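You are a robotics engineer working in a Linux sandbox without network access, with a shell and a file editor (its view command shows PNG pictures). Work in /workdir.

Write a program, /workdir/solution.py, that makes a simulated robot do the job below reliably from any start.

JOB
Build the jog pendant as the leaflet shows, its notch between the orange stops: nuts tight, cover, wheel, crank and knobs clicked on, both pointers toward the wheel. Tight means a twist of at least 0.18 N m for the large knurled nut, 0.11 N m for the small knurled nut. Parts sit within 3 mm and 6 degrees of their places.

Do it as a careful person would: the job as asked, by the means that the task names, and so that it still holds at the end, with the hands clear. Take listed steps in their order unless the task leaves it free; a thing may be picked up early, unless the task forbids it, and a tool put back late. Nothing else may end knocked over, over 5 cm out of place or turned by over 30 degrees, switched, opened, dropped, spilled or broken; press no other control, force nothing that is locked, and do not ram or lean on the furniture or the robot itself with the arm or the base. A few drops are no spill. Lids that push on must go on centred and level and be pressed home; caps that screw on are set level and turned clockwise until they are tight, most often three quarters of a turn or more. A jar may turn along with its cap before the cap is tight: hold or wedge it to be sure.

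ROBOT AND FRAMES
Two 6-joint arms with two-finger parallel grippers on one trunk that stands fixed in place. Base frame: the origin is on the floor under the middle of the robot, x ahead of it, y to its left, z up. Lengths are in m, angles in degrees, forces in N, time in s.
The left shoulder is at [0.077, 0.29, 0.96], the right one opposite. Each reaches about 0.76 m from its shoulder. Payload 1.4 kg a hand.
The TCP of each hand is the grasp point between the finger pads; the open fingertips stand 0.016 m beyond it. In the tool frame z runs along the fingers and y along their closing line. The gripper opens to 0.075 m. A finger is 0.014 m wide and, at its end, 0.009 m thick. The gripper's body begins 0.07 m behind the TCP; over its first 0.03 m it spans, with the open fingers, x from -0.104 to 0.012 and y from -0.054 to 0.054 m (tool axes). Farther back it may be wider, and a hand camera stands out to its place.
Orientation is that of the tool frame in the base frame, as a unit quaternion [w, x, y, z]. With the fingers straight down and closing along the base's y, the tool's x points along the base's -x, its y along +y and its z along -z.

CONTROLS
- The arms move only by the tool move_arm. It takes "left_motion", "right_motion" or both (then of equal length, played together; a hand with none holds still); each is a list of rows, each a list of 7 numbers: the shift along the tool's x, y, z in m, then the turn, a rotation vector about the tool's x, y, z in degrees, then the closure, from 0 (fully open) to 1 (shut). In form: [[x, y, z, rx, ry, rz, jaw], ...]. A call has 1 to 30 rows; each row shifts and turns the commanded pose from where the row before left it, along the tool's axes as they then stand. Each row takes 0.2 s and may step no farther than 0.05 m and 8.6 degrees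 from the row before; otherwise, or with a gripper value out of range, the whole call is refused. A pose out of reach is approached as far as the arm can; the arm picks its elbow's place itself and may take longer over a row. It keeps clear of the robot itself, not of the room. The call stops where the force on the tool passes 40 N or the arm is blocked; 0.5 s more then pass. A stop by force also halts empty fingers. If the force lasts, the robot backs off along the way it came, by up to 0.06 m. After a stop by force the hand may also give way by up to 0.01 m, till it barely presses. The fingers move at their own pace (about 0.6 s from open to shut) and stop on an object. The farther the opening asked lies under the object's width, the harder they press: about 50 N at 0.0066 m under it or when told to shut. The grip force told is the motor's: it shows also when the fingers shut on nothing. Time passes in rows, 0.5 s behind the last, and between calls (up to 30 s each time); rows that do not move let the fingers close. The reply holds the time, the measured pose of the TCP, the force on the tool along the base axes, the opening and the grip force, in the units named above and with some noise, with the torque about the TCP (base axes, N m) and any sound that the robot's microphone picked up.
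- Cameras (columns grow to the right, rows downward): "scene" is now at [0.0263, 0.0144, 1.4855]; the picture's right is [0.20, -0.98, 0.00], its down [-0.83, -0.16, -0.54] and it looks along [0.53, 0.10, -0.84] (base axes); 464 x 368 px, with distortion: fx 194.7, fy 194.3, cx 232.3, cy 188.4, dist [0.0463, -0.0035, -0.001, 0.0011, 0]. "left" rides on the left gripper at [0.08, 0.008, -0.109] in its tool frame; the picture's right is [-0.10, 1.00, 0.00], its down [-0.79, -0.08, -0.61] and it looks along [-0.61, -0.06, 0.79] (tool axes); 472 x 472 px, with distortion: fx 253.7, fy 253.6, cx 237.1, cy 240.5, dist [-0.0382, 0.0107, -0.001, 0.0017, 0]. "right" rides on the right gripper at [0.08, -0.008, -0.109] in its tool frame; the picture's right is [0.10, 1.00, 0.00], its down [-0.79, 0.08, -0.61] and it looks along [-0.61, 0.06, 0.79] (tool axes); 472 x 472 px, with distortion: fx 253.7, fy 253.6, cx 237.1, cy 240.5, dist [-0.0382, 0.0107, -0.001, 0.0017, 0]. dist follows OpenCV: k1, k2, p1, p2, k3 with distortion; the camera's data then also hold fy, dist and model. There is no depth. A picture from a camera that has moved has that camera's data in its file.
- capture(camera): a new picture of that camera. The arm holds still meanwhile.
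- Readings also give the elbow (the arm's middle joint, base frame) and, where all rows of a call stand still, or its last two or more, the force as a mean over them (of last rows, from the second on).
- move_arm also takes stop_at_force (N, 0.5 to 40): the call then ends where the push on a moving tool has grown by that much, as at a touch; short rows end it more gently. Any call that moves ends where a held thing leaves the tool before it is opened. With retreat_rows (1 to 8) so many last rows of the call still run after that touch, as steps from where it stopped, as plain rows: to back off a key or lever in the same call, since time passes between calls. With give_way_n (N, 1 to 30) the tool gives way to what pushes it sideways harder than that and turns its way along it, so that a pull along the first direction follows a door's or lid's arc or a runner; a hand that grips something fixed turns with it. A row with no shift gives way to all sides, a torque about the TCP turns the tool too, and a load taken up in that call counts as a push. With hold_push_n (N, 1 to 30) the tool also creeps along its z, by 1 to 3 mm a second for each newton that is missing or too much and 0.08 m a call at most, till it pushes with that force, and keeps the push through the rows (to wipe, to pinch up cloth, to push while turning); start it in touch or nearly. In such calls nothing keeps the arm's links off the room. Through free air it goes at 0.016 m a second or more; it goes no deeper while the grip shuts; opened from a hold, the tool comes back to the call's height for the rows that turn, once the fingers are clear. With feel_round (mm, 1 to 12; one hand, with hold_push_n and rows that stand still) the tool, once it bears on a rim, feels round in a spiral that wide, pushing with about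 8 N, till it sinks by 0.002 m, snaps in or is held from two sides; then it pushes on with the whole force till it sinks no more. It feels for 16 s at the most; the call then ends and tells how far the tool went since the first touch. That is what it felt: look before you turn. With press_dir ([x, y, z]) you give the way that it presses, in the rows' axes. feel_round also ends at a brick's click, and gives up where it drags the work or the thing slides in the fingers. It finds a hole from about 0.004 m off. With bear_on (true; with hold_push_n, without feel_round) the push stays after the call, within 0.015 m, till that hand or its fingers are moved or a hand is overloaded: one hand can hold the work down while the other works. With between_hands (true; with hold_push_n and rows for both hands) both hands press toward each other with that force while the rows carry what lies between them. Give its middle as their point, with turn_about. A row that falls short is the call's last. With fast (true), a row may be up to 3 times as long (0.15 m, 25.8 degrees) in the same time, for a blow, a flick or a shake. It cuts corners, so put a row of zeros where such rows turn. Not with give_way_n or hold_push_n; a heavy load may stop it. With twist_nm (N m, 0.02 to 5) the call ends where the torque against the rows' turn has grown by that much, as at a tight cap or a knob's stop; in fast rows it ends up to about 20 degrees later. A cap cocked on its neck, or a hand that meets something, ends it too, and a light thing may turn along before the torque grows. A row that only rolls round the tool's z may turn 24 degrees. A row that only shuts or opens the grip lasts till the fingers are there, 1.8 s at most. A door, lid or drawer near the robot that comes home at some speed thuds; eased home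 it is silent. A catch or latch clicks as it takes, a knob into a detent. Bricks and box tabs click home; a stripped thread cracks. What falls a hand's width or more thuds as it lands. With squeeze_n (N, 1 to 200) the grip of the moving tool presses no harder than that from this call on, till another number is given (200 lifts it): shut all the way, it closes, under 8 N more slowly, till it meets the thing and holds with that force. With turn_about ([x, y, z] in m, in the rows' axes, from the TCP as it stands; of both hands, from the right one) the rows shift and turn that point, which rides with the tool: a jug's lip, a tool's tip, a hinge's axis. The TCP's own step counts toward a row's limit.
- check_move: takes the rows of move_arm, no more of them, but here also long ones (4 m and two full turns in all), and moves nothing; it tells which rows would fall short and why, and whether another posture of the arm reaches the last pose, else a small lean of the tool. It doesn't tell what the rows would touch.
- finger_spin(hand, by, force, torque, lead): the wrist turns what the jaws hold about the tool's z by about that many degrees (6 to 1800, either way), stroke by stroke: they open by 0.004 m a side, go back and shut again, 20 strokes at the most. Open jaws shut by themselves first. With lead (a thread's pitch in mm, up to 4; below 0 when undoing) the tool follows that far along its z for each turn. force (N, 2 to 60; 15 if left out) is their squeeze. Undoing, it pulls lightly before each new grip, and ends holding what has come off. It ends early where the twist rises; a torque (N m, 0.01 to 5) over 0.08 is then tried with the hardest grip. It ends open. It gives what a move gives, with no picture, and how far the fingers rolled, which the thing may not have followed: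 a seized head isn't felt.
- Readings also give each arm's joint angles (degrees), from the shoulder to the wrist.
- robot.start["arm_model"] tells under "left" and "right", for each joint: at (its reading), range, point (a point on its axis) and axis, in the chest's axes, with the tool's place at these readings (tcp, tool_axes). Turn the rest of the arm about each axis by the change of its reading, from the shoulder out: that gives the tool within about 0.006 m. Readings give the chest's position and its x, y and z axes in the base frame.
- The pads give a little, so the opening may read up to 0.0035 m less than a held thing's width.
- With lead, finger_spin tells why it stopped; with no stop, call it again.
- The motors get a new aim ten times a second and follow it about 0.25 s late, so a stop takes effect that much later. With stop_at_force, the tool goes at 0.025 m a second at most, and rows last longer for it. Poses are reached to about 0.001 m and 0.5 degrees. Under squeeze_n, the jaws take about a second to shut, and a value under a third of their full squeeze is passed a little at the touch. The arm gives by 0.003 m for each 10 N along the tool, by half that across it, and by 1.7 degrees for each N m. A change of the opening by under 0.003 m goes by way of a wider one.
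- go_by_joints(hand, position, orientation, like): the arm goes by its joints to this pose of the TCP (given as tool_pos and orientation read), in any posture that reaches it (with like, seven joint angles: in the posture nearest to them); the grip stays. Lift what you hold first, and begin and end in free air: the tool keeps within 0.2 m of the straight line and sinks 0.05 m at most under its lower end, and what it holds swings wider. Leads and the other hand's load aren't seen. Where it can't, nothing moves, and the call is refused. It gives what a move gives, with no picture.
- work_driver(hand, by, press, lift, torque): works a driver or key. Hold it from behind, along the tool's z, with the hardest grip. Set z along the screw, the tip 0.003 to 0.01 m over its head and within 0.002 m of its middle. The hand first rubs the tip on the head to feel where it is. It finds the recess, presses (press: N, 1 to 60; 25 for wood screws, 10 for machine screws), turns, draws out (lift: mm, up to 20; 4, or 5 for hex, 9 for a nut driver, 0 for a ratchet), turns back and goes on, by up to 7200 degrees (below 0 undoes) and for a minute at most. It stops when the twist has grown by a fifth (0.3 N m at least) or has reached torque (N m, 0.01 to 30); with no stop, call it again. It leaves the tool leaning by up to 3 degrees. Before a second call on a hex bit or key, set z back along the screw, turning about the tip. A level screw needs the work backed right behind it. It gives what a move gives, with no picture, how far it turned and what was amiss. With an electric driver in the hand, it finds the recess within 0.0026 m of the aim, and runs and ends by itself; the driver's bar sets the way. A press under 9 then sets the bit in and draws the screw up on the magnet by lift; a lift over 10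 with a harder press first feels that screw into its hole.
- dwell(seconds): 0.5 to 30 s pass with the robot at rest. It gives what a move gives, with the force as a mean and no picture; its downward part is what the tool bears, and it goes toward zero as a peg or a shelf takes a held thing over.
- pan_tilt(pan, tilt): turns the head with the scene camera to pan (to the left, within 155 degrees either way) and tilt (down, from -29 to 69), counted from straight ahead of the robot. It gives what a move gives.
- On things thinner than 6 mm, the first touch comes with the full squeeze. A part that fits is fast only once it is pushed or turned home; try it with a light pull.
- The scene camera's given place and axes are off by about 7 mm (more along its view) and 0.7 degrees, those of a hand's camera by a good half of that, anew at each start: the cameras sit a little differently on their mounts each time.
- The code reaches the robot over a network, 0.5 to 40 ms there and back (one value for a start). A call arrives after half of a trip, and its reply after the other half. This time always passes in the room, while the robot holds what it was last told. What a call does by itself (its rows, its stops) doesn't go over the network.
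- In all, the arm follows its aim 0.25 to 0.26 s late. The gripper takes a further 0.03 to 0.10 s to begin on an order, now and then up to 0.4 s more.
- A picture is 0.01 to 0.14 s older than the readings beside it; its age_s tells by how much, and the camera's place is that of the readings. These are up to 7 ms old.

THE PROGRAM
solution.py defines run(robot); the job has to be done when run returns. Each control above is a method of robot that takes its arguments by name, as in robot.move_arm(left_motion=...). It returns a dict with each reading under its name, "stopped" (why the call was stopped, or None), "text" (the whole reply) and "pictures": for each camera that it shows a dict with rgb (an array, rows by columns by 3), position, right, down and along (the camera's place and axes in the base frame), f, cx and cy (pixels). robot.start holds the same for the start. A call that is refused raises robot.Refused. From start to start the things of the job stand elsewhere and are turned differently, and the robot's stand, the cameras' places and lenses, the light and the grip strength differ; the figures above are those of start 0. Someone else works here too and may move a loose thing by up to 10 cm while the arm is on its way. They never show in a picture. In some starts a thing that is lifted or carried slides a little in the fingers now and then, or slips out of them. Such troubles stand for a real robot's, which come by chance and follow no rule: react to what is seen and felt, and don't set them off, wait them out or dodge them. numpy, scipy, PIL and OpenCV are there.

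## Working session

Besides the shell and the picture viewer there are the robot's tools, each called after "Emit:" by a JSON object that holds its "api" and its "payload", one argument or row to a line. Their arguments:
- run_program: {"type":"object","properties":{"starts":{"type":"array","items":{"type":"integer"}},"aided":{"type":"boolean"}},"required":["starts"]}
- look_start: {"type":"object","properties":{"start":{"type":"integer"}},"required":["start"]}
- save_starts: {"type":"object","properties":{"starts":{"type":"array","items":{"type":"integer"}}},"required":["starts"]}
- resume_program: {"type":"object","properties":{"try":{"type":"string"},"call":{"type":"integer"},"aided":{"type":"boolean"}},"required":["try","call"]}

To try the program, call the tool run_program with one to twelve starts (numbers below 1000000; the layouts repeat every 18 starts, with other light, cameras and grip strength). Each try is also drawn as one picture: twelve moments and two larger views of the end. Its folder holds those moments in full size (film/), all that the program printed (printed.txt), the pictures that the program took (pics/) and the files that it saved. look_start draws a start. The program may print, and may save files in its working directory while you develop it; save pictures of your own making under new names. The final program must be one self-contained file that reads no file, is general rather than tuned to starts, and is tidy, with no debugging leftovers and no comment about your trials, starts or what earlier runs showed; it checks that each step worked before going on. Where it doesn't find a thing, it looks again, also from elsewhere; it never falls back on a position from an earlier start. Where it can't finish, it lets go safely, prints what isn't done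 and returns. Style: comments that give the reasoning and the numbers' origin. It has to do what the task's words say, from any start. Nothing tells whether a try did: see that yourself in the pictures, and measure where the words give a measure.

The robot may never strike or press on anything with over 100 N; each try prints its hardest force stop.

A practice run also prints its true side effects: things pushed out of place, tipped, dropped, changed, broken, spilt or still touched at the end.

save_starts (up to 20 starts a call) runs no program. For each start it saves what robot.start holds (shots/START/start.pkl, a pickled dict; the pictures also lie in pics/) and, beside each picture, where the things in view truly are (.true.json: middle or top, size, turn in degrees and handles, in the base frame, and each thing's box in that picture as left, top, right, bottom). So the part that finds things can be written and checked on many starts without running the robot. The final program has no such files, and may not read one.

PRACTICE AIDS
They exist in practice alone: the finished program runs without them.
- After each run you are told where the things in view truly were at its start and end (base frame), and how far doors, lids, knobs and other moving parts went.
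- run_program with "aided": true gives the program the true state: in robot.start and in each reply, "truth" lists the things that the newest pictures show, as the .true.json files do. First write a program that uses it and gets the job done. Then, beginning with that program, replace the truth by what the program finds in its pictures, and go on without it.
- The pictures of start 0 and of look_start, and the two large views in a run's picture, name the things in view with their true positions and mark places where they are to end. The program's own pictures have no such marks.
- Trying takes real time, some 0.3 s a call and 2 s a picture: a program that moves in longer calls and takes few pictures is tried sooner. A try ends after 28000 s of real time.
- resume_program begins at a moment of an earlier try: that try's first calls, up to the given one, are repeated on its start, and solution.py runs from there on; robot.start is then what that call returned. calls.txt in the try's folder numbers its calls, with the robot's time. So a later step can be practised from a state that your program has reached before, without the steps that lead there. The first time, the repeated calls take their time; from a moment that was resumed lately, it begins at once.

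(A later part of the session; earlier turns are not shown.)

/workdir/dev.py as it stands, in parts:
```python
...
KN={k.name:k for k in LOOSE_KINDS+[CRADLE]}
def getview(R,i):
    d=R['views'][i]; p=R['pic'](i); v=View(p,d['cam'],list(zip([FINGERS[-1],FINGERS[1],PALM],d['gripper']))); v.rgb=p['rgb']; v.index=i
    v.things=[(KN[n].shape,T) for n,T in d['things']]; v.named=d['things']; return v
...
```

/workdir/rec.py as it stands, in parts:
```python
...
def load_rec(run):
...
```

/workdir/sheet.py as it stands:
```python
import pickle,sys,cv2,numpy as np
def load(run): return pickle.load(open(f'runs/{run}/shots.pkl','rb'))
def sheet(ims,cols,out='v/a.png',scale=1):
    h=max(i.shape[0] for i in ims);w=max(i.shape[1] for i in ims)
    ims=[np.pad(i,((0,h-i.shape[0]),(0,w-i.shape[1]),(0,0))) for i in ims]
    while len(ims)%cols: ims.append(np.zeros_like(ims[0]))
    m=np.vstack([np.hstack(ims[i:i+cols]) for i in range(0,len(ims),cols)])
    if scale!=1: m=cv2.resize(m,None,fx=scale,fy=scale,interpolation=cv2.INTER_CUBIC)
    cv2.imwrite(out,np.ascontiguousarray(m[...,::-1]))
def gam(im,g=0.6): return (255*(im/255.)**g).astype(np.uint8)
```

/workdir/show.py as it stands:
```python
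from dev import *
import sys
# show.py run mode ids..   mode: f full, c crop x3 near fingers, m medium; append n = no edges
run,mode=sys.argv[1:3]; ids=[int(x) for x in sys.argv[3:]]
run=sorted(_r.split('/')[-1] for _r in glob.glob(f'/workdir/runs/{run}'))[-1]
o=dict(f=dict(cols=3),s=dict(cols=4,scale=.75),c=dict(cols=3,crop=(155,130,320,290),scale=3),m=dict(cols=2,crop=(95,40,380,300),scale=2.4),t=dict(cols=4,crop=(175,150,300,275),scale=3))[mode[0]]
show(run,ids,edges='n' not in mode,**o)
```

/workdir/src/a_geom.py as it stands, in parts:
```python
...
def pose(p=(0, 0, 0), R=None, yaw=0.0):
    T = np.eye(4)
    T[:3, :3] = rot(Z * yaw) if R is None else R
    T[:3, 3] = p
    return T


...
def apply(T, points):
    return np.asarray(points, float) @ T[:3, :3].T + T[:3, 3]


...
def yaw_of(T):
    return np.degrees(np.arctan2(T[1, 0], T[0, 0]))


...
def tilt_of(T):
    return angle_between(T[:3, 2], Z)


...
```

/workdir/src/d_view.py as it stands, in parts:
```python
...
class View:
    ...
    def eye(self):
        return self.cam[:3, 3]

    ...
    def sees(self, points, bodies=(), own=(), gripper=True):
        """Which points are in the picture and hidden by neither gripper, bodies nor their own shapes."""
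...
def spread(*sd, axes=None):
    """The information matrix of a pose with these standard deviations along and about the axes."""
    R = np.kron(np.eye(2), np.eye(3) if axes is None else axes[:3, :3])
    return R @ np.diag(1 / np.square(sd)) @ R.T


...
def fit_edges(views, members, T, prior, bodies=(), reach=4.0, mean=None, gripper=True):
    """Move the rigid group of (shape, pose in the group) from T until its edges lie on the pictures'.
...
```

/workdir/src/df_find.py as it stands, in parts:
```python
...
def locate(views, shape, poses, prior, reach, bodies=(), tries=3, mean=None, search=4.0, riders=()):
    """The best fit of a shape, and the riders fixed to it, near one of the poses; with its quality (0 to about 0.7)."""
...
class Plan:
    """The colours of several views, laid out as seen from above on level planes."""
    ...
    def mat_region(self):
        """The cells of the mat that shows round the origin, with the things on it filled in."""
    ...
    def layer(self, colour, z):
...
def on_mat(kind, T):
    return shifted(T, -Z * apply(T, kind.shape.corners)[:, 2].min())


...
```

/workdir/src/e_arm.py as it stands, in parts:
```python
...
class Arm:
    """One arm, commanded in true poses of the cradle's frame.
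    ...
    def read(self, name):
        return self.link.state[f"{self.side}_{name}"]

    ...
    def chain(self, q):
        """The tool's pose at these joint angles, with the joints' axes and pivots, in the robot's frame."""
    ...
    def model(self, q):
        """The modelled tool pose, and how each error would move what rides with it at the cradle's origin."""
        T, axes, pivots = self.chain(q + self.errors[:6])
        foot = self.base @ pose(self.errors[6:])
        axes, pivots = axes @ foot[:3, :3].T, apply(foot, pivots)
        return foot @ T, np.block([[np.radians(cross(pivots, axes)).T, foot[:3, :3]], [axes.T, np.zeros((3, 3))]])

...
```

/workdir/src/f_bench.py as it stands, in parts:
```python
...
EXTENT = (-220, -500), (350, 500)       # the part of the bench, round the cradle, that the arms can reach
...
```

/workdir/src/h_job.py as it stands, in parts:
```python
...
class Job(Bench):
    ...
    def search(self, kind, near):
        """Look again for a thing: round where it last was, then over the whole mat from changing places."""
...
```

```bash
cd /workdir; ./lg 022_start3 236 400 ">>" | head -120
```

```text
239 352s inspect rotary switch 0.32 [-1.2 7.1 2.1 0.1 0.3 88.2] tilt 0.53 [-10.7 363.4 19.7] #100
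243 357s found witch 0.58 rest 0.56 | missing
249 367s inspect rotary switch 0.53 [-1.1 -2.2 0.8 0.2 0.1 89.7] tilt 0.31 [-7.1 356.6 20.0] #103
249 367s errand far switch left 4.12 yaw -88.83 lean 20.00 open 33.80
253 376s hover 0.62 [-9.9 353.1 -0.2] #104
253 376s descend 25 [-3.5 -4.2 1.0 -0.1 0.1 0.5]
255 378s hover 0.60 [-9.4 351.6 -0.4] #105
255 378s descend 20 [1.3 -2.9 0.2 0.1 -0.3 -0.2]
257 380s hover 0.52 [-9.6 351.3 -0.6] #106
257 380s descend 20 [2.3 0.2 0.9 0.3 -0.4 0.3]
259 381s hover 0.54 [-9.8 352.0 -0.5] #107
259 381s descend 20 [0.1 0.4 -2.1 0.1 -0.1 0.0]
261 384s hover 0.55 [-9.2 351.3 -0.6] #108
263 386s hover 0.59 [-10.1 351.6 -0.7] #109
264 386s hover 0.60 [-10.2 351.7 -0.7] #110
264 386s down [-0.6 -0.1 0 0.1 -0.3 -0.9] tips 7.31 0.50
265 387s grip 18.60 19.80
266 387s hold 0.59 0.00 [0.3 0 0.2 0 1.4 -1.2] open 18.60 #111
268 390s hold 0.60 0.00 [0.1 0.1 0.1 0.4 0 -0.6] open 18.60 #112
272 397s hold 0.58 0.58 [0.1 0 0.1 0.1 0.2 -0.1] open 18.60 #113
272 397s offset True [-9.1 -0.4 23.4]
272 397s descend 16.50 [-3.2 -3.0 -3.2 -0.1 1.0 -0.1]
274 399s hold 0.60 0.59 [0.1 0.1 0.1 0.1 0.2 0.1] open 18.60 #114
274 399s offset True [-9.1 -0.3 23.4]
274 399s descend 11.50 [0.2 0.5 1.3 -0.3 -0.4 0.2]
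276 401s hold 0.58 0.55 [0.3 0.1 0.2 0.3 0.9 0.1] open 18.60 #115
276 401s offset True [-9.2 -0.3 23.4]
276 401s descend 7.50 [1.8 0.7 3.9 -0.3 -0.6 -0.1]
278 403s hold 0.57 0.57 [0 0.1 0.3 0.2 0.5 0.1] open 18.60 #116
278 403s offset True [-9.2 -0.3 23.4]
278 403s descend 7.50 [1.7 0.8 1.6 -0.3 -0.5 -0.1]
280 405s hold 0.59 0.57 [0.2 0.1 0.1 0.1 0.5 0.0] open 18.60 #117
280 405s offset True [-9.2 -0.4 23.4]
280 405s descend 7.50 [2.0 0.9 3.9 -0.2 -0.3 0.0]
282 407s hold 0.58 0.56 [0.1 0.1 0.1 -0.1 0.5 0.0] open 18.60 #118
282 407s offset True [-9.2 -0.4 23.4]
282 407s descend 7.50 [3.0 0.7 3.5 -0.1 -0.3 0.1]
284 409s hold 0.58 0.57 [0 0.1 0 0.1 0.1 -0.0] open 18.60 #119
284 409s offset True [-9.2 -0.4 23.4]
284 409s descend 7.50 [0 1.4 -1.4 0 0.3 0.1]
287 413s hold 0.57 0.57 [-0.1 0 -0.1 0.1 -0.4 -0.0] open 18.60 #120
287 413s offset True [-9.2 -0.4 23.4]
287 413s standing far switch [-0.7 1.6 -2.5 -0.2 0.5 0.1] 3.30
289 415s hold 0.57 0.56 [-0.1 0.1 0 0.1 -0.2 -0.0] open 18.60 #121
289 415s offset True [-9.3 -0.4 23.4]
289 415s shoved far switch [-0.7 1.7 -2.5 0.7 0.8 0.1] 7.00
291 417s hold 0.58 0.56 [-0.1 0.1 -0.1 0.1 -0.4 -0.0] open 18.60 #122
291 417s offset True [-9.3 -0.4 23.4]
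291 417s eased far switch [-0.7 1.7 -2.6 0.6 0.5 0.1] 3.20
293 421s hold 0.58 0.57 [-0.1 0.1 0 0.1 -0.3 0.0] open 18.60 #123
293 421s offset True [-9.3 -0.3 23.4]
293 421s descend 12.50 [0.5 1.4 -1.0 0.5 0 0.1]
295 423s hold 0.59 0.58 [-0.1 0.1 -0.1 0 0.1 0.0] open 18.60 #124
295 423s offset True [-9.4 -0.3 23.4]
295 423s descend 7.50 [0.5 0.1 3.4 0 0.4 -0.0]
298 426s hold 0.58 0.57 [-0.1 0.1 -0.1 0 0.2 -0.0] open 18.60 #125
298 426s offset True [-9.4 -0.3 23.4]
298 426s standing far switch [0.5 0.1 -4.0 0 0.5 -0.0] 3.70
300 428s hold 0.59 0.58 [-0.1 0.1 -0.1 -0.1 0.1 0.1] open 18.60 #126
300 428s offset True [-9.4 -0.3 23.4]
300 428s shoved far switch [0.6 0.1 -4.5 -0.3 -0.7 -0.0] 7.00
302 430s hold 0.58 0.58 [-0.1 0.1 -0.1 0.1 0.2 -0.0] open 18.60 #127
302 430s offset True [-9.5 -0.3 23.4]
302 430s eased far switch [0.4 0.1 -4.0 0 0.4 -0.0] 4.00
304 433s hold 0.59 0.58 [-0.2 0.1 -0.1 0.2 -0.2 0.0] open 18.60 #128
304 433s offset True [-9.5 -0.3 23.4]
304 433s descend 12.50 [2.4 -0.4 4.0 -0.1 -0.1 -0.0]
306 434s hold 0.59 0.58 [-0.1 0.1 -0.1 -0.1 -0.3 0.1] open 18.60 #129
306 434s offset True [-9.6 -0.3 23.4]
306 434s descend 7.50 [-1.9 0.6 -4.9 0.1 0.6 -0.0]
308 435s hold 0.59 0.59 [-0.1 0.1 0 0 -0.2 0.0] open 18.60 #130
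308 435s offset True [-9.6 -0.3 23.4]
308 435s descend 7.50 [0 0.2 -2.3 -0.1 0.2 -0.0]
311 439s hold 0.59 0.57 [-0.1 0.1 -0.1 0.2 -0.2 0.1] open 18.60 #131
311 439s offset True [-9.7 -0.3 23.4]
311 439s standing far switch [-0.9 0.4 -4.0 -0.1 0.3 -0.0] 3.60
313 442s hold 0.60 0.58 [-0.1 0.1 0 0.3 0 0.1] open 18.60 #132
313 442s offset True [-9.7 -0.3 23.4]
313 442s shoved far switch [-1.1 0.4 -3.5 0.1 1.4 -0.0] 9.20
315 444s hold 0.60 0.57 [-0.1 0.1 0 0.3 -0.1 0.1] open 18.60 #133
315 444s offset True [-9.7 -0.3 23.4]
315 444s eased far switch [-1.0 0.4 -3.9 -0.1 0.5 -0.0] 3.40
317 447s hold 0.59 0.58 [-0.1 0.1 -0.1 0.2 -0.3 0.0] open 18.60 #134
317 447s offset True [-9.7 -0.3 23.4]
317 447s descend 12.50 [-0.2 0.1 1.6 -0.1 0 -0.0]
319 448s hold 0.58 0.58 [-0.1 0.1 -0.1 0 -0.3 -0.1] open 18.60 #135
319 448s offset True [-9.7 -0.3 23.4]
319 448s descend 7.50 [0.7 -0.1 -1.1 -0.2 -0.1 -0.0]
322 452s hold 0.59 0.57 [-0.2 0.1 -0.2 0.1 -0.4 -0.0] open 18.60 #136
322 452s offset True [-9.8 -0.2 23.4]
322 452s standing far switch [0 0 -4.7 -0.1 0.2 -0.0] 3.90
324 454s hold 0.58 0.58 [-0.2 0.1 -0.2 0.1 -0.3 -0.1] open 18.60 #137
324 454s offset True [-9.8 -0.2 23.4]
324 454s shoved far switch [0.2 -0.1 -5.1 -0.4 -1.1 0.0] 7.60
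326 456s hold 0.59 0.58 [-0.2 0.1 -0.2 0.3 -0.5 0.0] open 18.60 #138
326 456s offset True [-9.8 -0.2 23.4]
326 456s eased far switch [0 0 -4.8 -0.2 0.1 -0.0] 4.40
328 460s hold 0.59 0.57 [-0.1 0.1 0 0.2 0 0.1] open 18.60 #139
328 460s offset True [-9.8 -0.2 23.4]
328 460s descend 12.50 [-2.1 0.4 -2.6 0 0.3 0.0]
330 462s hold 0.57 0.56 [-0.1 0.1 -0.1 0.1 -0.1 0.1] open 18.60 #140
330 462s offset True [-9.8 -0.2 23.4]
330 462s descend 7.50 [1.1 -1.1 2.4 -0.1 -0.3 0.2]
332 464s hold 0.56 0.55 [-0.2 0.1 -0.1 0.1 -0.2 0.1] open 18.60 #141
332 464s offset True [-9.8 -0.2 23.4]
332 464s descend 7.50 [1.2 -1.2 1.9 -0.1 -0.2 0.2]
334 467s hold 0.59 0.58 [-0.1 0 -0.1 0.3 0.1 0.0] open 18.60 #142
334 467s offset True [-9.8 -0.2 23.4]
334 467s descend 7.50 [0.9 -0.9 1.7 -0.2 -0.1 -0.1]
336 469s hold 0.59 0.59 [0 0 0 0.4 0 -0.1] open 18.60 #143
336 469s offset True [-9.8 -0.2 23.4]
336 469s descend 7.50 [0.5 -0.7 0.1 -0.1 -0.2 -0.1]
339 472s hold 0.59 0.57 [-0.1 0 -0.1 0.4 0 0.1] open 18.60 #144
339 472s offset True [-9.8 -0.2 23.4]
339 472s standing far switch [0.3 -0.7 -4.5 -0.1 0.2 -0.1] 3.40
341 474s hold 0.59 0.57 [-0.2 0 -0.1 0.4 -0.2 0.2] open 18.60 #145
341 474s offset True [-9.8 -0.2 23.4]
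341 474s shoved far switch [0.4 -0.7 -5.0 -0.3 -1.0 -0.1] 6.60
343 477s hold 0.60 0.57 [-0.1 0 -0.1 0.6 -0.2 0.2] open 18.60 #146
343 477s offset True [-9.8 -0.2 23.4]
```

```bash
cd /workdir; ./lg 022_start3 343 460 ">>" | grep -v "hold \|offset\|hover" | head -60; python3 show.py 022_start3 c 117 125 136 144 ; ls runs/022_start3; cat runs/022_start3/printed.txt | tail -5
```

```text
343 477s eased far switch [0.3 -0.7 -4.6 -0.1 0 -0.1] 2.60
345 480s descend 12.50 [-0.3 -0.6 -1.7 -0.1 0 -0.1]
347 482s descend 7.50 [-0.9 -0.3 -2.7 -0.1 0.2 -0.2]
349 483s descend 7.50 [-0.9 -0.2 -1.1 0 0.2 -0.1]
352 487s standing far switch [-0.9 -0.3 -4.1 0.1 0.1 0.1] 4.00
354 489s shoved far switch [-1.0 -0.2 -3.9 0.1 0.7 0.1] 7.60
356 491s eased far switch [-1.0 -0.3 -4.1 0.1 0.3 0.0] 2.80
358 494s descend 12.50 [0.9 -0.8 5.2 0 -0.3 0.0]
360 495s descend 7.50 [-0.4 -0.4 -0.7 0.1 0 0.1]
363 500s standing far switch [-1.2 0.1 -4.1 0.1 0.5 0.1] 5.90
365 502s shoved far switch [-1.1 0.1 -3.6 0.4 1.8 0.0] 8.00
367 504s eased far switch [-0.9 0.1 -4.1 0.2 0.8 0.1] 3.50
369 507s descend 12.50 [0.3 -0.1 -0.8 0 0.2 0.0]
371 509s descend 7.50 [-1.8 0.6 -4.4 0.3 0.4 0.0]
373 512s descend 7.50 [0.7 0.1 2.2 0 0 -0.0]
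376 515s standing far switch [0.7 0.1 -5.2 0 0.1 -0.0] 4.00
378 517s shoved far switch [0.9 0 -5.7 -0.3 -1.1 -0.0] 8.80
380 519s eased far switch [0.7 0.1 -5.1 0 0.2 -0.1] 3.80
382 522s descend 12.50 [2.8 -0.5 5.7 -0.1 -0.4 -0.1]
384 523s descend 7.50 [-0.5 0.3 -1.0 0.1 0.3 -0.0]
387 527s standing far switch [-1.3 0.5 -4.0 0.1 0.5 0.0] 3.80
389 529s shoved far switch [-1.2 0.5 -3.7 0.3 1.4 -0.0] 8.00
391 531s eased far switch [-1.0 0.5 -4.2 -0.1 0.4 0.0] 2.40
392 534s TROUBLE the far switch does not go into its place
408 562s inspect rotary switch 0.56 [0 0.5 -0.6 0 0 0.4] tilt 1.02 [-8.6 85.3 19.3] #171
408 562s errand far switch left 0.03 yaw 0.28 lean 0.00 open 33.80
412 569s descend 25 [1.2 -3.2 1.8 0.4 1.1 -1.2]
414 570s descend 20 [0.9 0.9 0.3 0.3 0.3 -0.3]
416 572s descend 20 [-1.1 1.1 -1.7 0.3 0 -0.2]
418 574s descend 20 [-0.1 1.0 -0.1 0.3 -0.1 0.0]
423 578s down [0.7 0.7 0.5 -0.1 -0.1 0.4] tips 6.50 2.30
424 580s grip 18.70 19.80
431 590s descend 16.50 [1.6 -0.9 1.7 -0.8 -0.4 -0.2]
433 592s descend 11.50 [1.2 -0.2 0.8 -0.5 -0.1 0.2]
435 593s descend 7.50 [-1.1 1.1 -1.5 -0.1 0.4 0.2]
437 595s descend 7.50 [-0.8 0.6 -0.7 -0.1 0.4 0.2]
440 598s standing far switch [-1.2 0 1.4 0.3 0.4 0.1] 2.90
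442 601s shoved far switch [-1.2 0 1.2 0.5 1.2 0.1] 11.20
444 603s eased far switch [-1.2 0 1.4 0.3 0.5 -0.1] 2.70
452 615s seated rotary switch 0.63 [-0.6 0.7 -0.6 2.0 1.5 -0.8] [-10.4 0.3 22.8] [True, True] #189
456 621s inspect encoder 0.59 [1.7 4.2 1.4 0.3 0.2 0.4] tilt 0.31 [220.6 233.5 24.0] #191
456 621s errand encoder left 4.45 yaw 15.30 lean 30.00 open 49
calls.txt
film
film.png
log.txt
pics
printed.txt
rec.pkl
solution.py
<run_path>.Trouble: the ring does not sit in its place
real 1281 cpu 194
```

View /workdir/v/a.png

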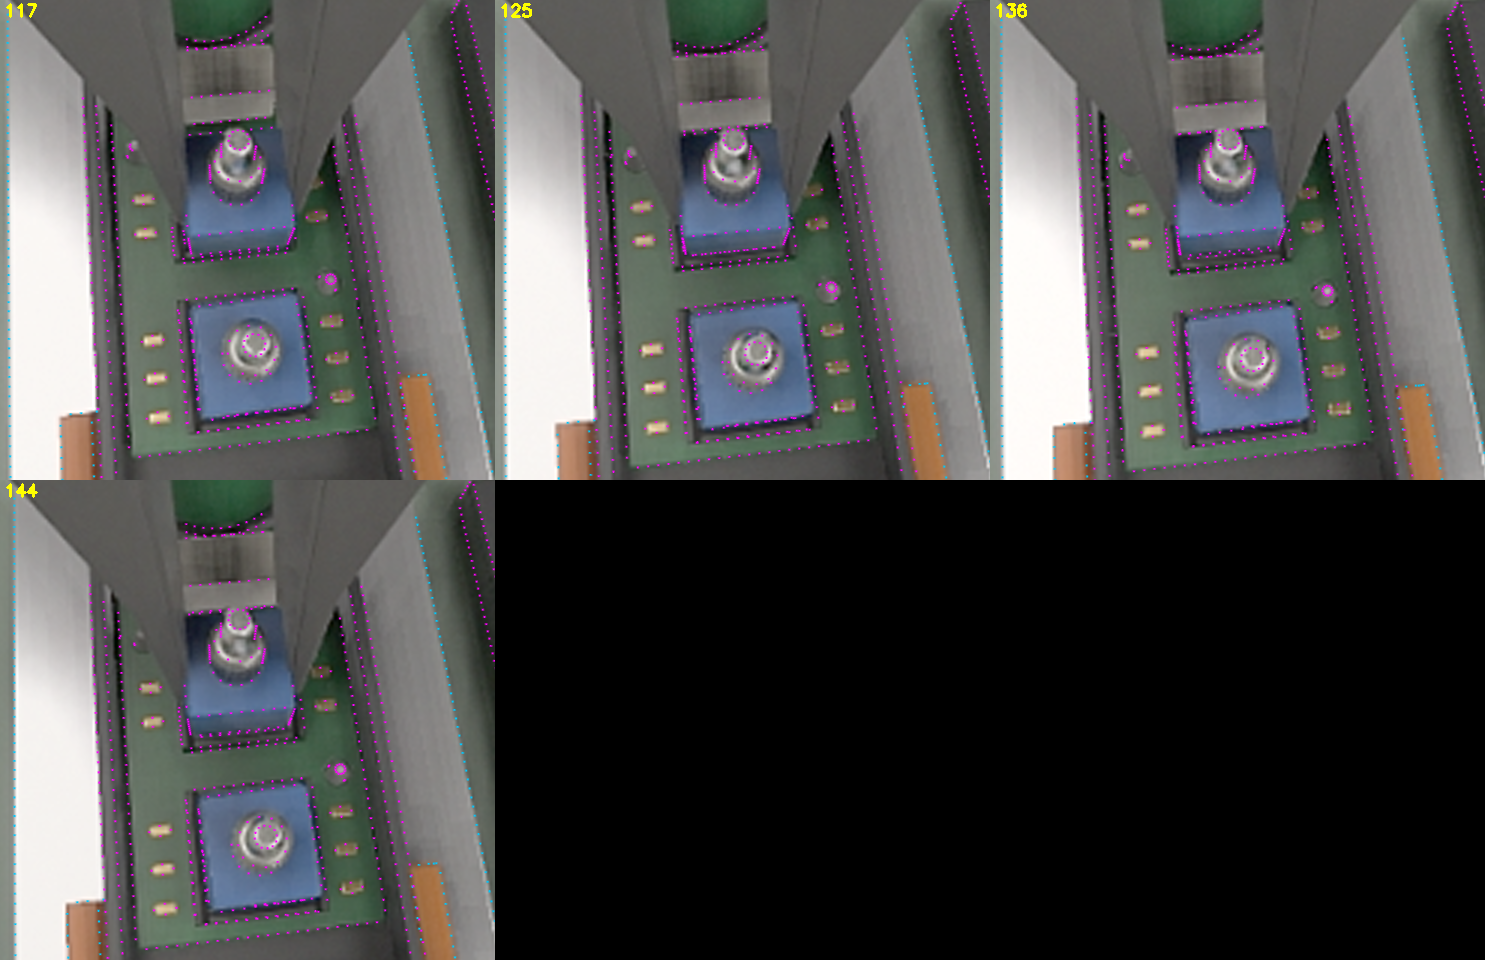

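```bash
cd /workdir; ./lg 022_start3 640 800 ">>" | grep -v "offset\|descend" | awk 'NR<75' | cut -c1-130
```

```text
640 852s hold 0.65 0.00 [-0.1 0 0.1 0 0.5 0.0] open 57.00 #266
640 852s eased cover [-0.2 0.1 -0.4 -0.2 -0.2 0.3] 3.00
647 864s seated front cover 0.63 [0.3 0.1 1.4 -0.9 -0.2 -0.2] [0 0.2 34.1] [True, True] #268
654 880s inspect scale ring 0.55 [0.6 -5.0 -0.3 -0.1 -0.1 0.4] tilt 0.17 [-95.0 -353.7 1.7] #270
654 880s errand ring left 7.68 yaw -65.08 lean 40.00 open 68.80
660 897s hover 0.22 [-95.0 -353.7 -1.1] #271
660 897s TROUBLE the scale ring is no longer where it was
670 918s inspect scale ring 0.59 [-0.3 0.1 0.1 0.1 -0.2 -0.2] tilt 0.39 [-95.3 -353.6 1.8] #273
670 918s errand ring left 7.67 yaw -65.52 lean 40.00 open 68.80
676 935s hover 0.22 [-95.3 -353.6 -1.0] #274
676 935s TROUBLE the scale ring is no longer where it was
686 954s inspect scale ring 0.56 [-0.6 -0.1 0 -0.2 0 -0.5] tilt 0.46 [-95.9 -353.7 1.8] #276
686 954s errand ring left 7.68 yaw -66.03 lean 40.00 open 68.80
692 970s hover 0.22 [-95.8 -353.7 -1.0] #277
692 970s TROUBLE the scale ring is no longer where it was
705 998s inspect scale ring 0.57 [-0.3 -0.1 0.2 -0.1 0 0.3] tilt 0.55 [-96.2 -353.9 2.0] #279
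705 998s errand ring left 6.90 yaw -65.61 lean 30.00 open 68.80
711 1016s hover 0.32 [-95.6 -358.5 0.6] #280
713 1017s hover 0.58 [-95.8 -359.3 3.7] #281
715 1018s hover 0.55 [-95.2 -359.1 4.4] #282
717 1020s hover 0.59 [-95.6 -358.2 3.7] #283
717 1020s down [0 1.7 -1.7 0.2 -0.5 0.2] tips 6.66 4.80
718 1022s grip 51.70 54.80
719 1022s hold 0.58 0.00 [-3.0 -0.1 1.6 0 -0.7 0.1] open 51.70 #284
721 1024s hold 0.55 0.00 [-0.1 0.1 -0.1 0.4 0.5 -1.0] open 51.70 #285
726 1034s hold 0.60 0.52 [-0.4 -0.7 0 0 -2.2 -0.0] open 51.70 #286
728 1036s hold 0.60 0.62 [-0.4 0.1 0.5 0 -0.2 0.0] open 51.70 #287
730 1037s hold 0.60 0.61 [0 0.1 0 0 -0.1 0.0] open 51.70 #288
732 1040s hold 0.61 0.61 [0 0 0 -0.1 -0.2 0.0] open 51.70 #289
735 1044s hold 0.58 0.58 [0.2 0 0.1 0.4 0.5 -0.2] open 51.70 #290
735 1044s passing ring [-0.1 0.8 -18.7 -0.6 -0.2 0.1] 0.80
736 1044s hold 0.58 0.58 [0.2 0 0.1 0.3 0.5 -0.2] open 51.70 #291
738 1046s hold 0.58 0.57 [-0.1 0.1 -0.1 -0.1 -0.5 0.0] open 51.70 #292
740 1048s hold 0.58 0.57 [-0.2 0.2 -0.1 -0.1 -0.6 0.1] open 51.70 #293
743 1052s hold 0.64 0.64 [0.1 0.6 -0.2 0.1 0.2 -0.0] open 51.70 #294
743 1052s standing ring [-3.8 1.5 2.3 0.2 0.9 0.1] 1.80
745 1056s hold 0.59 0.59 [0 0.1 0 0 -0.2 -0.0] open 51.70 #295
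747 1058s hold 0.61 0.61 [-0.1 0.1 -0.1 -0.1 -0.2 0.0] open 51.70 #296
749 1060s hold 0.58 0.58 [0 0.1 0 0.1 -0.1 -0.1] open 51.70 #297
752 1064s hold 0.62 0.62 [0.1 0.7 -0.2 0.1 0.2 -0.0] open 51.70 #298
752 1064s standing ring [-4.6 1.3 2.4 0.1 0.9 0.2] 1.00
754 1068s hold 0.60 0.58 [0.1 0.4 -0.2 -0.2 -0.1 0.1] open 51.70 #299
756 1070s hold 0.59 0.60 [0.1 0.5 -0.2 -0.2 -0.1 0.1] open 51.70 #300
759 1076s hold 0.63 0.63 [0.1 0.8 -0.2 0.2 0.3 -0.1] open 51.70 #301
759 1076s standing ring [-4.6 1.3 2.5 0.3 1.1 -0.1] 2.60
761 1079s hold 0.57 0.56 [-0.1 0.2 -0.1 -0.1 -0.3 0.0] open 51.70 #302
763 1081s hold 0.60 0.60 [-0.1 0.1 -0.1 -0.1 -0.4 0.1] open 51.70 #303
766 1088s hold 0.62 0.63 [0.1 0.6 -0.2 0.1 0.2 -0.0] open 51.70 #304
766 1088s standing ring [-4.7 1.2 2.4 0.2 1.0 -0.1] 2.10
768 1092s hold 0.60 0.60 [0 0.1 0 0 -0.1 -0.0] open 51.70 #305
770 1093s hold 0.60 0.61 [-0.5 0.2 0.5 -0.1 -0.6 0.1] open 51.70 #306
772 1096s hold 0.60 0.58 [0 0.5 -0.3 -0.5 -0.5 0.2] open 51.70 #307
775 1099s hold 0.65 0.63 [0.1 0.8 -0.2 0.1 0.2 -0.1] open 51.70 #308
775 1099s standing ring [-3.8 1.1 2.4 0.2 1.0 0.2] 3.10
777 1104s hold 0.59 0.59 [0.1 0.4 -0.2 -0.2 -0.2 0.1] open 51.70 #309
779 1105s hold 0.60 0.59 [0.1 0.4 -0.2 -0.2 0 0.1] open 51.70 #310
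782 1111s hold 0.63 0.63 [0.1 0.7 -0.2 0.2 0.2 -0.1] open 51.70 #311
782 1111s standing ring [-5.3 1.6 2.4 0.2 1.1 0.2] 3.90
784 1114s hold 0.60 0.58 [0.2 0.4 -0.1 -0.1 0.3 0.0] open 51.70 #312
786 1116s hold 0.57 0.58 [0.1 0.4 -0.2 -0.2 -0.2 0.1] open 51.70 #313
789 1120s hold 0.64 0.62 [0.5 0.1 -0.5 0.2 0.4 -0.1] open 51.70 #314
789 1120s standing ring [-3.7 1.2 0 0.2 0.8 -0.0] 2.20
791 1124s hold 0.59 0.59 [-0.1 0.1 -0.1 0 -0.3 -0.0] open 51.70 #315
793 1125s hold 0.60 0.60 [0.1 0.5 -0.2 -0.2 -0.1 0.1] open 51.70 #316
796 1131s hold 0.62 0.64 [0.1 0.6 -0.2 0 0.1 -0.0] open 51.70 #317
796 1131s standing ring [-3.8 1.2 2.3 0.2 0.9 0.0] 1.50
797 1134s TROUBLE the ring does not go into its place
```

```bash
cd /workdir; cat rec.py | head -30; cat > t_wall.py <<'E'
from dev import *
import sys,re
rows=[]
for run in ['022_start3','022_start5','022_start13','022_start16','022_start1','019_start3','019_start16']:
    R=load_rec(run); st=list(R['check'].values())
    if not st: continue
    st=st[-1]; a=Arm.__new__(Arm); a.__dict__.update(st['arms'][0])
    for i,l in enumerate(R['log']):
        if l[0]=='move_arm' and 'left_motion' in l[1]:
            q=np.array(l[2]['left_joint angles'])[Arm.JOINTS]
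            T,axes,piv=a.chain(q+a.errors[:6]); foot=a.base@pose(a.errors[6:]); piv=apply(foot,piv); T=foot@T
            m=re.search(r'[^\n]*leant[^\n]*',l[2]['text'])
            if piv[2:,1].max()>372 or m: rows.append((piv[3:,1].max(),run[4:],i,piv[2:].round(0).tolist(),T[:3,3].round(0),q.round(0),m.group(0)[:90] if m else ''))
for r in sorted(rows,key=lambda r:-r[0])[:28]: print(*r[1:])
E
python3 t_wall.py | sed 's/\.0//g'
```

```text
import pickle,glob,json,cv2,numpy as np
np.set_printoptions(precision=2,suppress=True,linewidth=200)
def load_rec(run):
    R=pickle.load(open(f'/workdir/runs/{run}/rec.pkl','rb'))
    files=sorted([f for f in glob.glob(f'/workdir/runs/{run}/pics/*.png') if not f.split('/')[-1].startswith('000_')],key=lambda f:int(f.split('/')[-1].split('_')[0]))
    caps=[l for l in R['log'] if l[0]=='capture']
    files=files[len(files)-len(caps):]
    def pic(i):
        l=caps[i-1]; p=dict(l[2]['pictures'][l[1]['camera']]); p['rgb']=cv2.imread(files[i-1])[...,::-1].copy(); p['index']=i; return p
    R['pic']=pic; R['caps']=caps; R['files']=files
    return R
start3 254 [[-197, 235, 394], [-6, 350, 275], [37, 376, 209], [10, 356, 168]] [ -9. 357.  31.] [-30.  50.  82.  38.  87. -27.] the left forearm leant on something, up to 18 N
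start3 258 [[-197, 235, 394], [-8, 349, 270], [37, 376, 205], [11, 357, 163]] [ -5. 360.  26.] [-30.  50.  83.  35.  87. -27.] the left forearm leant on something, up to 13 N
start3 261 [[-196, 235, 393], [-8, 349, 269], [37, 376, 203], [10, 357, 161]] [ -7. 359.  24.] [-30.  50.  83.  36.  87. -27.] the left forearm leant on something, up to 13 N
start3 245 [[-158, 239, 342], [65, 357, 353], [102, 376, 279], [67, 358, 243]] [ 26. 361. 112.] [-27.  64.  37.  77.  92. -28.] the left forearm leant on something, up to 10 N
start3 252 [[-201, 232, 400], [-7, 350, 290], [36, 376, 222], [9, 356, 182]] [-12. 356.  45.] [-30.  48.  81.  41.  87. -27.] the left forearm leant on something, up to 11 N
start3 248 [[-201, 232, 400], [-7, 350, 289], [36, 376, 222], [9, 356, 181]] [-12. 356.  45.] [-30.  48.  81.  41.  87. -27.] the left forearm leant on something, up to 10 N
start3 250 [[-201, 232, 400], [-7, 350, 289], [36, 376, 222], [9, 356, 181]] [-12. 356.  45.] [-30.  48.  81.  41.  87. -27.] the left forearm leant on something, up to 10 N
start3 244 [[-201, 232, 400], [-7, 349, 288], [36, 376, 221], [9, 356, 180]] [-11. 356.  44.] [-30.  48.  82.  40.  87. -27.] the left forearm leant on something, up to 11 N
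start3 263 [[-196, 235, 393], [-8, 349, 270], [36, 375, 204], [9, 356, 163]] [-10. 357.  26.] [-30.  50.  83.  37.  87. -27.] the left forearm leant on something, up to 10 N
start3 256 [[-196, 235, 394], [-7, 349, 273], [38, 375, 207], [11, 356, 165]] [ -8. 357.  28.] [-30.  50.  82.  37.  87. -27.] the left forearm leant on something, up to 12 N
start3 244 [[-155, 239, 336], [65, 354, 385], [107, 375, 316], [75, 360, 277]] [ 41. 373. 143.] [-27.  65.  27.  81.  94. -28.] the left forearm leant on something, up to 14 N
start3 240 [[-202, 232, 401], [-7, 349, 293], [35, 375, 226], [8, 355, 185]] [-14. 355.  49.] [-30.  47.  81.  42.  87. -27.] the left forearm leant on something, up to 10 N
start3 246 [[-201, 232, 400], [-6, 349, 289], [37, 375, 222], [9, 355, 181]] [-12. 355.  44.] [-30.  48.  81.  41.  87. -27.] the left forearm leant on something, up to 10 N
start3 242 [[-201, 232, 400], [-6, 349, 290], [37, 375, 223], [9, 355, 182]] [-13. 355.  46.] [-30.  48.  81.  42.  87. -27.] the left forearm leant on something, up to 11 N
start3 235 [[-208, 227, 409], [-7, 347, 314], [38, 375, 249], [12, 356, 207]] [ -3. 359.  70.] [-30.  45.  80.  42.  87. -27.] the left forearm leant on something, up to 11 N
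start3 234 [[-208, 227, 409], [-7, 347, 315], [38, 375, 250], [12, 356, 208]] [ -4. 359.  70.] [-30.  45.  80.  43.  87. -27.] the left forearm leant on something, up to 15 N
start5 370 [[-135, 262, 396], [98, 356, 374], [145, 374, 307], [115, 359, 266]] [ 95. 364. 129.] [-22.  50.  58.  64.  86. -40.] the left forearm leant on something, up to 6 N
start3 238 [[-202, 231, 402], [-7, 348, 293], [36, 374, 226], [8, 355, 185]] [-13. 355.  49.] [-30.  47.  82.  41.  88. -27.] the left forearm leant on something, up to 11 N
start3 236 [[-204, 230, 404], [-9, 347, 295], [35, 374, 229], [9, 355, 187]] [ -9. 357.  50.] [-30.  47.  82.  40.  87. -27.] the left forearm leant on something, up to 14 N
start5 369 [[-132, 263, 392], [98, 355, 442], [144, 374, 374], [113, 358, 334]] [ 93. 363. 197.] [-22.  51.  40.  81.  86. -40.] 
start3 265 [[-205, 232, 403], [-6, 353, 306], [28, 374, 232], [-4, 351, 196]] [-41. 341.  64.] [-31.  47.  79.  52.  87. -27.] the left forearm leant on something, up to 9 N
start3 233 [[-217, 224, 418], [-15, 347, 330], [28, 373, 263], [-1, 355, 222]] [-26. 362.  86.] [-31.  42.  81.  46.  91. -26.] the left forearm leant on something, up to 17 N
start3 267 [[-216, 223, 417], [-9, 348, 344], [34, 373, 276], [6, 353, 236]] [-15. 353.  99.] [-30.  43.  78.  50.  87. -27.] the left forearm leant on something, up to 10 N
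start3 266 [[-216, 223, 417], [-11, 347, 339], [32, 373, 272], [5, 353, 231]] [-16. 354.  95.] [-30.  42.  79.  49.  87. -27.] the left forearm leant on something, up to 11 N
start3 195 [[-163, 238, 350], [60, 354, 355], [96, 373, 281], [61, 355, 246]] [ 18. 357. 115.] [-27.  61.  41.  76.  92. -28.] 
start16 690 [[-181, 226, 377], [43, 341, 361], [104, 373, 313], [90, 357, 264]] [117. 359. 129.] [-27.  55.  52.  46.  77. -21.] 
start3 230 [[-163, 237, 353], [60, 354, 349], [95, 373, 275], [61, 354, 240]] [ 17. 355. 109.] [-27.  61.  43.  75.  92. -28.] 
start3 205 [[-162, 237, 349], [62, 352, 360], [99, 371, 287], [64, 354, 251]] [ 23. 358. 119.] [-27.  61.  39.  76.  92. -28.] the left forearm leant on something, up to 6 N
```

```bash
cd /workdir; python3 - <<'E'
from sheet import *
import cv2
ims=[cv2.resize(cv2.imread(f'runs/022_start{k}/pics/000_scene.png')[...,::-1],None,fx=1.5,fy=1.5) for k in (3,1)]
sheet(ims,2)
E
ls runs/022_start3/film
```

```text
00_0s.png
01_45s.png
02_86s.png
03_166s.png
04_235s.png
05_327s.png
06_407s.png
07_564s.png
08_774s.png
09_959s.png
10_1125s.png
11_1296s.png
```

View /workdir/v/a.png

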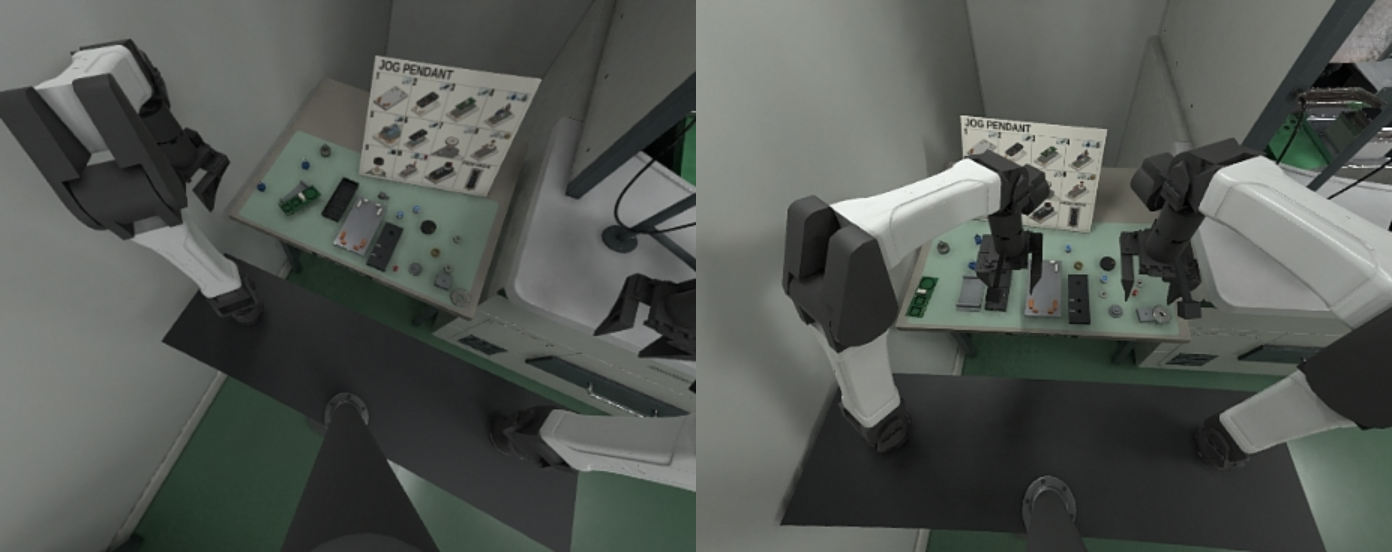

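```bash
cd /workdir; python3 - <<'E'
from dev import *
R=load_rec('022_start3'); st=list(R['check'].values())[-1]; a=Arm.__new__(Arm); a.__dict__.update(st['arms'][0])
print(a.errors,a.zero,a.range.T)
for i in (244,246,248,250,252,254,256):
    l=R['log'][i]
    if l[0]=='capture': continue
    q=np.array(l[2]['left_joint angles'])[Arm.JOINTS]; T=a.model(q)[0]; print(i,q,T[:3,3],yaw_of(T@pose(yaw=180)),180-tilt_of(T))
print(a.pivots,a.home, a.axes)
E
grep -n "^ *24[0-9] \|^ *25[0-3] " runs/022_start3/log.txt | cut -c1-150
```

```text
[-2.19 -0.09  0.97  0.37 -2.05 -2.73 10.71 -3.59 11.08] [-45.76   3.81 105.56  70.1   90.72 -45.73] [[-148.  -88.    2.  -88.    2. -118.]
 [ 173.  118.  175.   88.  178.  118.]]
244 [-26.7  64.9  26.8  80.9  94.1 -27.6] [ 41.17 373.02 143.11] -2.9502047445883477 6.494602267816475
248 [-26.2  26.2 103.6  25.4 110.9  39.2] [-19.14 338.45 112.82] 67.37876176778035 29.83713516328899
250 [-26.   26.1 103.6  25.3 111.2  39.2] [-18.29 338.19 113.78] 67.25340965537087 30.16785046829392
252 [ -18.6   41.9   99.5   30.7  111.4 -106.5] [ -7.22 352.59  49.61] -88.72752499765588 20.427688962863613
254 [ -18.4   42.   100.5   30.2  111.4 -105.9] [-11.54 349.63  45.14] -88.4992901034965 20.24718532619042
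256 [ -18.    41.8  101.1   30.   111.4 -105.5] [-12.68 346.19  44.28] -88.54328864654363 20.190468765211165
[[  60.5  300.1  919.4]
 [  74.5  314.4  960.3]
 [  86.7  327.  1223.7]
 [ 261.9  506.8 1199.1]
 [ 289.9  535.6 1125.4]
 [ 262.2  507.9 1089.8]] [[ -1.    -0.    -0.   217.9 ]
 [ -0.     1.     0.02 509.9 ]
 [  0.     0.02  -1.   958.9 ]
 [  0.     0.     0.     1.  ]] [[ 0.    0.   -1.  ]
 [-0.72  0.7   0.  ]
 [-0.72  0.7   0.  ]
 [-0.72  0.7   0.  ]
 [ 0.7   0.72  0.01]
 [ 0.   -0.02  1.  ]]
312: 243  357s look  #101
313: 243  357s found witch 0.58  rest 0.56 | missing
314: 244  360s   >> move_arm the left forearm leant on something, up to 14 N
315: 245  362s   >> move_arm the left forearm leant on something, up to 10 N
316: 246  362s look  #102
317: 247  365s   >> move_arm the left forearm leant on something, up to 4 N
318: 249  367s look  #103
319: 249  367s inspect rotary switch 0.53 [-1.1 -2.2 0.8 0.2 0.1 89.7] tilt 0.31 [-7.1 356.6 20.0] #103
320: 249  367s errand far switch left 4.12 yaw -88.83 lean 20.00 open 33.80
321: 253  376s look  #104
322: 253  376s hover 0.62 [-9.9 353.1 -0.2] #104
323: 253  376s   descend 25 [-3.5 -4.2 1.0 -0.1 0.1 0.5]
```

```bash
cd /workdir; cat > t_mat.py <<'E'
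from dev import *
ims=[]
for run in ['022_start1','022_start16','022_start3','022_start5','022_start13','019_start16']:
    R=load_rec(run); n=int([l for l in open(f'runs/{run}/log.txt') if ' found ' in l][0].split()[0])
    ncap=sum(l[0]=='capture' for l in R['log'][:n+1])
    views=[getview(R,i) for i in R['views'] if i<=ncap]
    plan=Plan(views,*EXTENT); L=plan.layer('mat',0); reg=plan.mat_region()
    im=np.dstack([L,L,reg*0.5+L*0.5]); ims.append((im[::-1,::-1]*255).clip(0,255).astype(np.uint8))
    x,y=np.moveaxis(plan.grid,-1,0); print(run,len(views),x[reg].min(),x[reg].max(),y[reg].min(),y[reg].max())
sheet(ims,3)
E
python3 t_mat.py
```

```text
022_start1 22 -195.0 270.0 -422.5 375.0
022_start16 23 -127.5 272.5 -430.0 372.5
022_start3 23 -130.0 272.5 -367.5 375.0
022_start5 24 -130.0 270.0 -372.5 372.5
022_start13 23 -130.0 272.5 -372.5 375.0
019_start16 24 -130.0 270.0 -440.0 372.5
```

View /workdir/v/a.png

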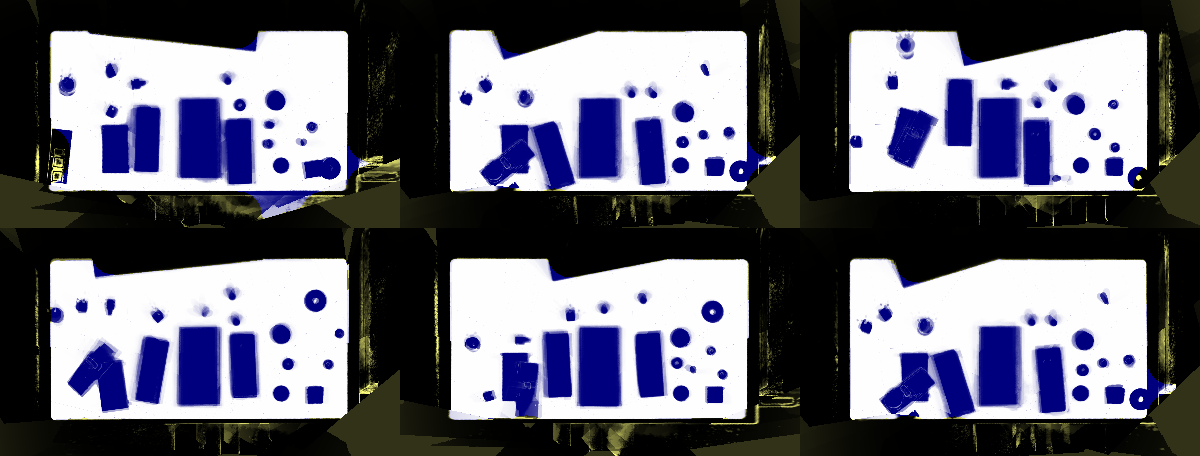

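```bash
cd /workdir; cat > t_size.py <<'E'
from dev import *
import collections,re
out=collections.defaultdict(list)
for run in ['022_start1','022_start16','022_start3','022_start5','022_start13','019_start16','019_start3','019_start13','019_start5']:
    R=load_rec(run); lines=open(f'runs/{run}/log.txt').read().split('\n'); done=collections.Counter()
    for j,l in enumerate(lines):
        if ' look  #' in l and j and ' q=' in lines[j-1] and float(re.search(r'q=([\d.]+)',lines[j-1]).group(1))>0.5 and int(re.search(r' n=(\d+)',lines[j-1]).group(1))>120:
            i=int(l.split('#')[1]); d=R['views'][i]; v=None
            for k,(n,T) in enumerate(d['things']):
                kind=KN[n]
                if kind.radius>40 or abs(T[2,3])>2 or tilt_of(T)>2 or np.linalg.norm(T[:3,3]-d['cam'][:3,3])>215 or done[n]>=4 or n in('ring peg','crank block'): continue
                v=v or getview(R,i); bodies=v.things[:k]+v.things[k+1:]
                if v.sees(apply(T,np.vstack([s for _,s in kind.shape.paints])),bodies).mean()<0.6: continue
                f=locate([v],kind.shape,[T],spread(8,8,8,.4,.4,4),6,bodies,mean=on_mat(kind,pose(T[:3,3],yaw=yaw_of(T))))
                if f.quality>0.45:
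                    f=fit_edges([v],[(kind.shape,pose())],f.T,spread(8,8,8,.4,.4,4),bodies,3)
                    done[n]+=1; out[n].append((f.T[2,3],v.eye[2],run[-2:]))
for n,a in out.items():
    z=np.array([x[0] for x in a]); print(n,len(z),'mean %.2f sd %.2f'%(z.mean(),z.std()),'eye z %.0f'%np.mean([x[1] for x in a]),' '.join('%.1f'%x for x in z[:14]))
E
python3 t_size.py
```

```text
rotary switch 20 mean -3.79 sd 1.28 eye z 156 -3.0 -2.2 -3.0 -3.3 -2.8 -3.0 -2.5 -2.9 -3.9 -3.0 -2.0 -2.1 -5.3 -5.4
encoder 5 mean -0.42 sd 0.71 eye z 154 0.5 0.3 -0.9 -1.3 -0.7
cable gland 16 mean 0.04 sd 0.60 eye z 138 -0.7 -0.2 0.9 0.4 -0.8 -0.1 -0.8 -0.8 0.5 -0.5 0.4 -0.0 0.8 0.8
small nut 6 mean 1.32 sd 1.64 eye z 157 2.4 2.5 1.9 2.3 0.7 -2.1
knob 16 mean -1.90 sd 0.81 eye z 154 -1.5 -1.4 -2.1 -1.2 -1.2 -3.2 -3.1 -2.5 -1.8 -1.9 -2.2 -2.1 0.3 -2.5
hand wheel 4 mean 0.22 sd 0.10 eye z 181 0.4 0.2 0.1 0.2
crank 20 mean -2.57 sd 2.11 eye z 144 -6.2 -5.5 -5.2 -5.2 -4.0 1.5 1.7 -1.2 -1.7 -1.5 -1.4 -1.4 -4.5 -3.2
scale ring 3 mean -2.22 sd 0.37 eye z 140 -2.6 -1.7 -2.3
large nut 12 mean 3.05 sd 0.95 eye z 147 2.4 2.0 1.0 2.6 3.8 4.0 3.9 3.5 4.0 4.1 2.8 2.4
```

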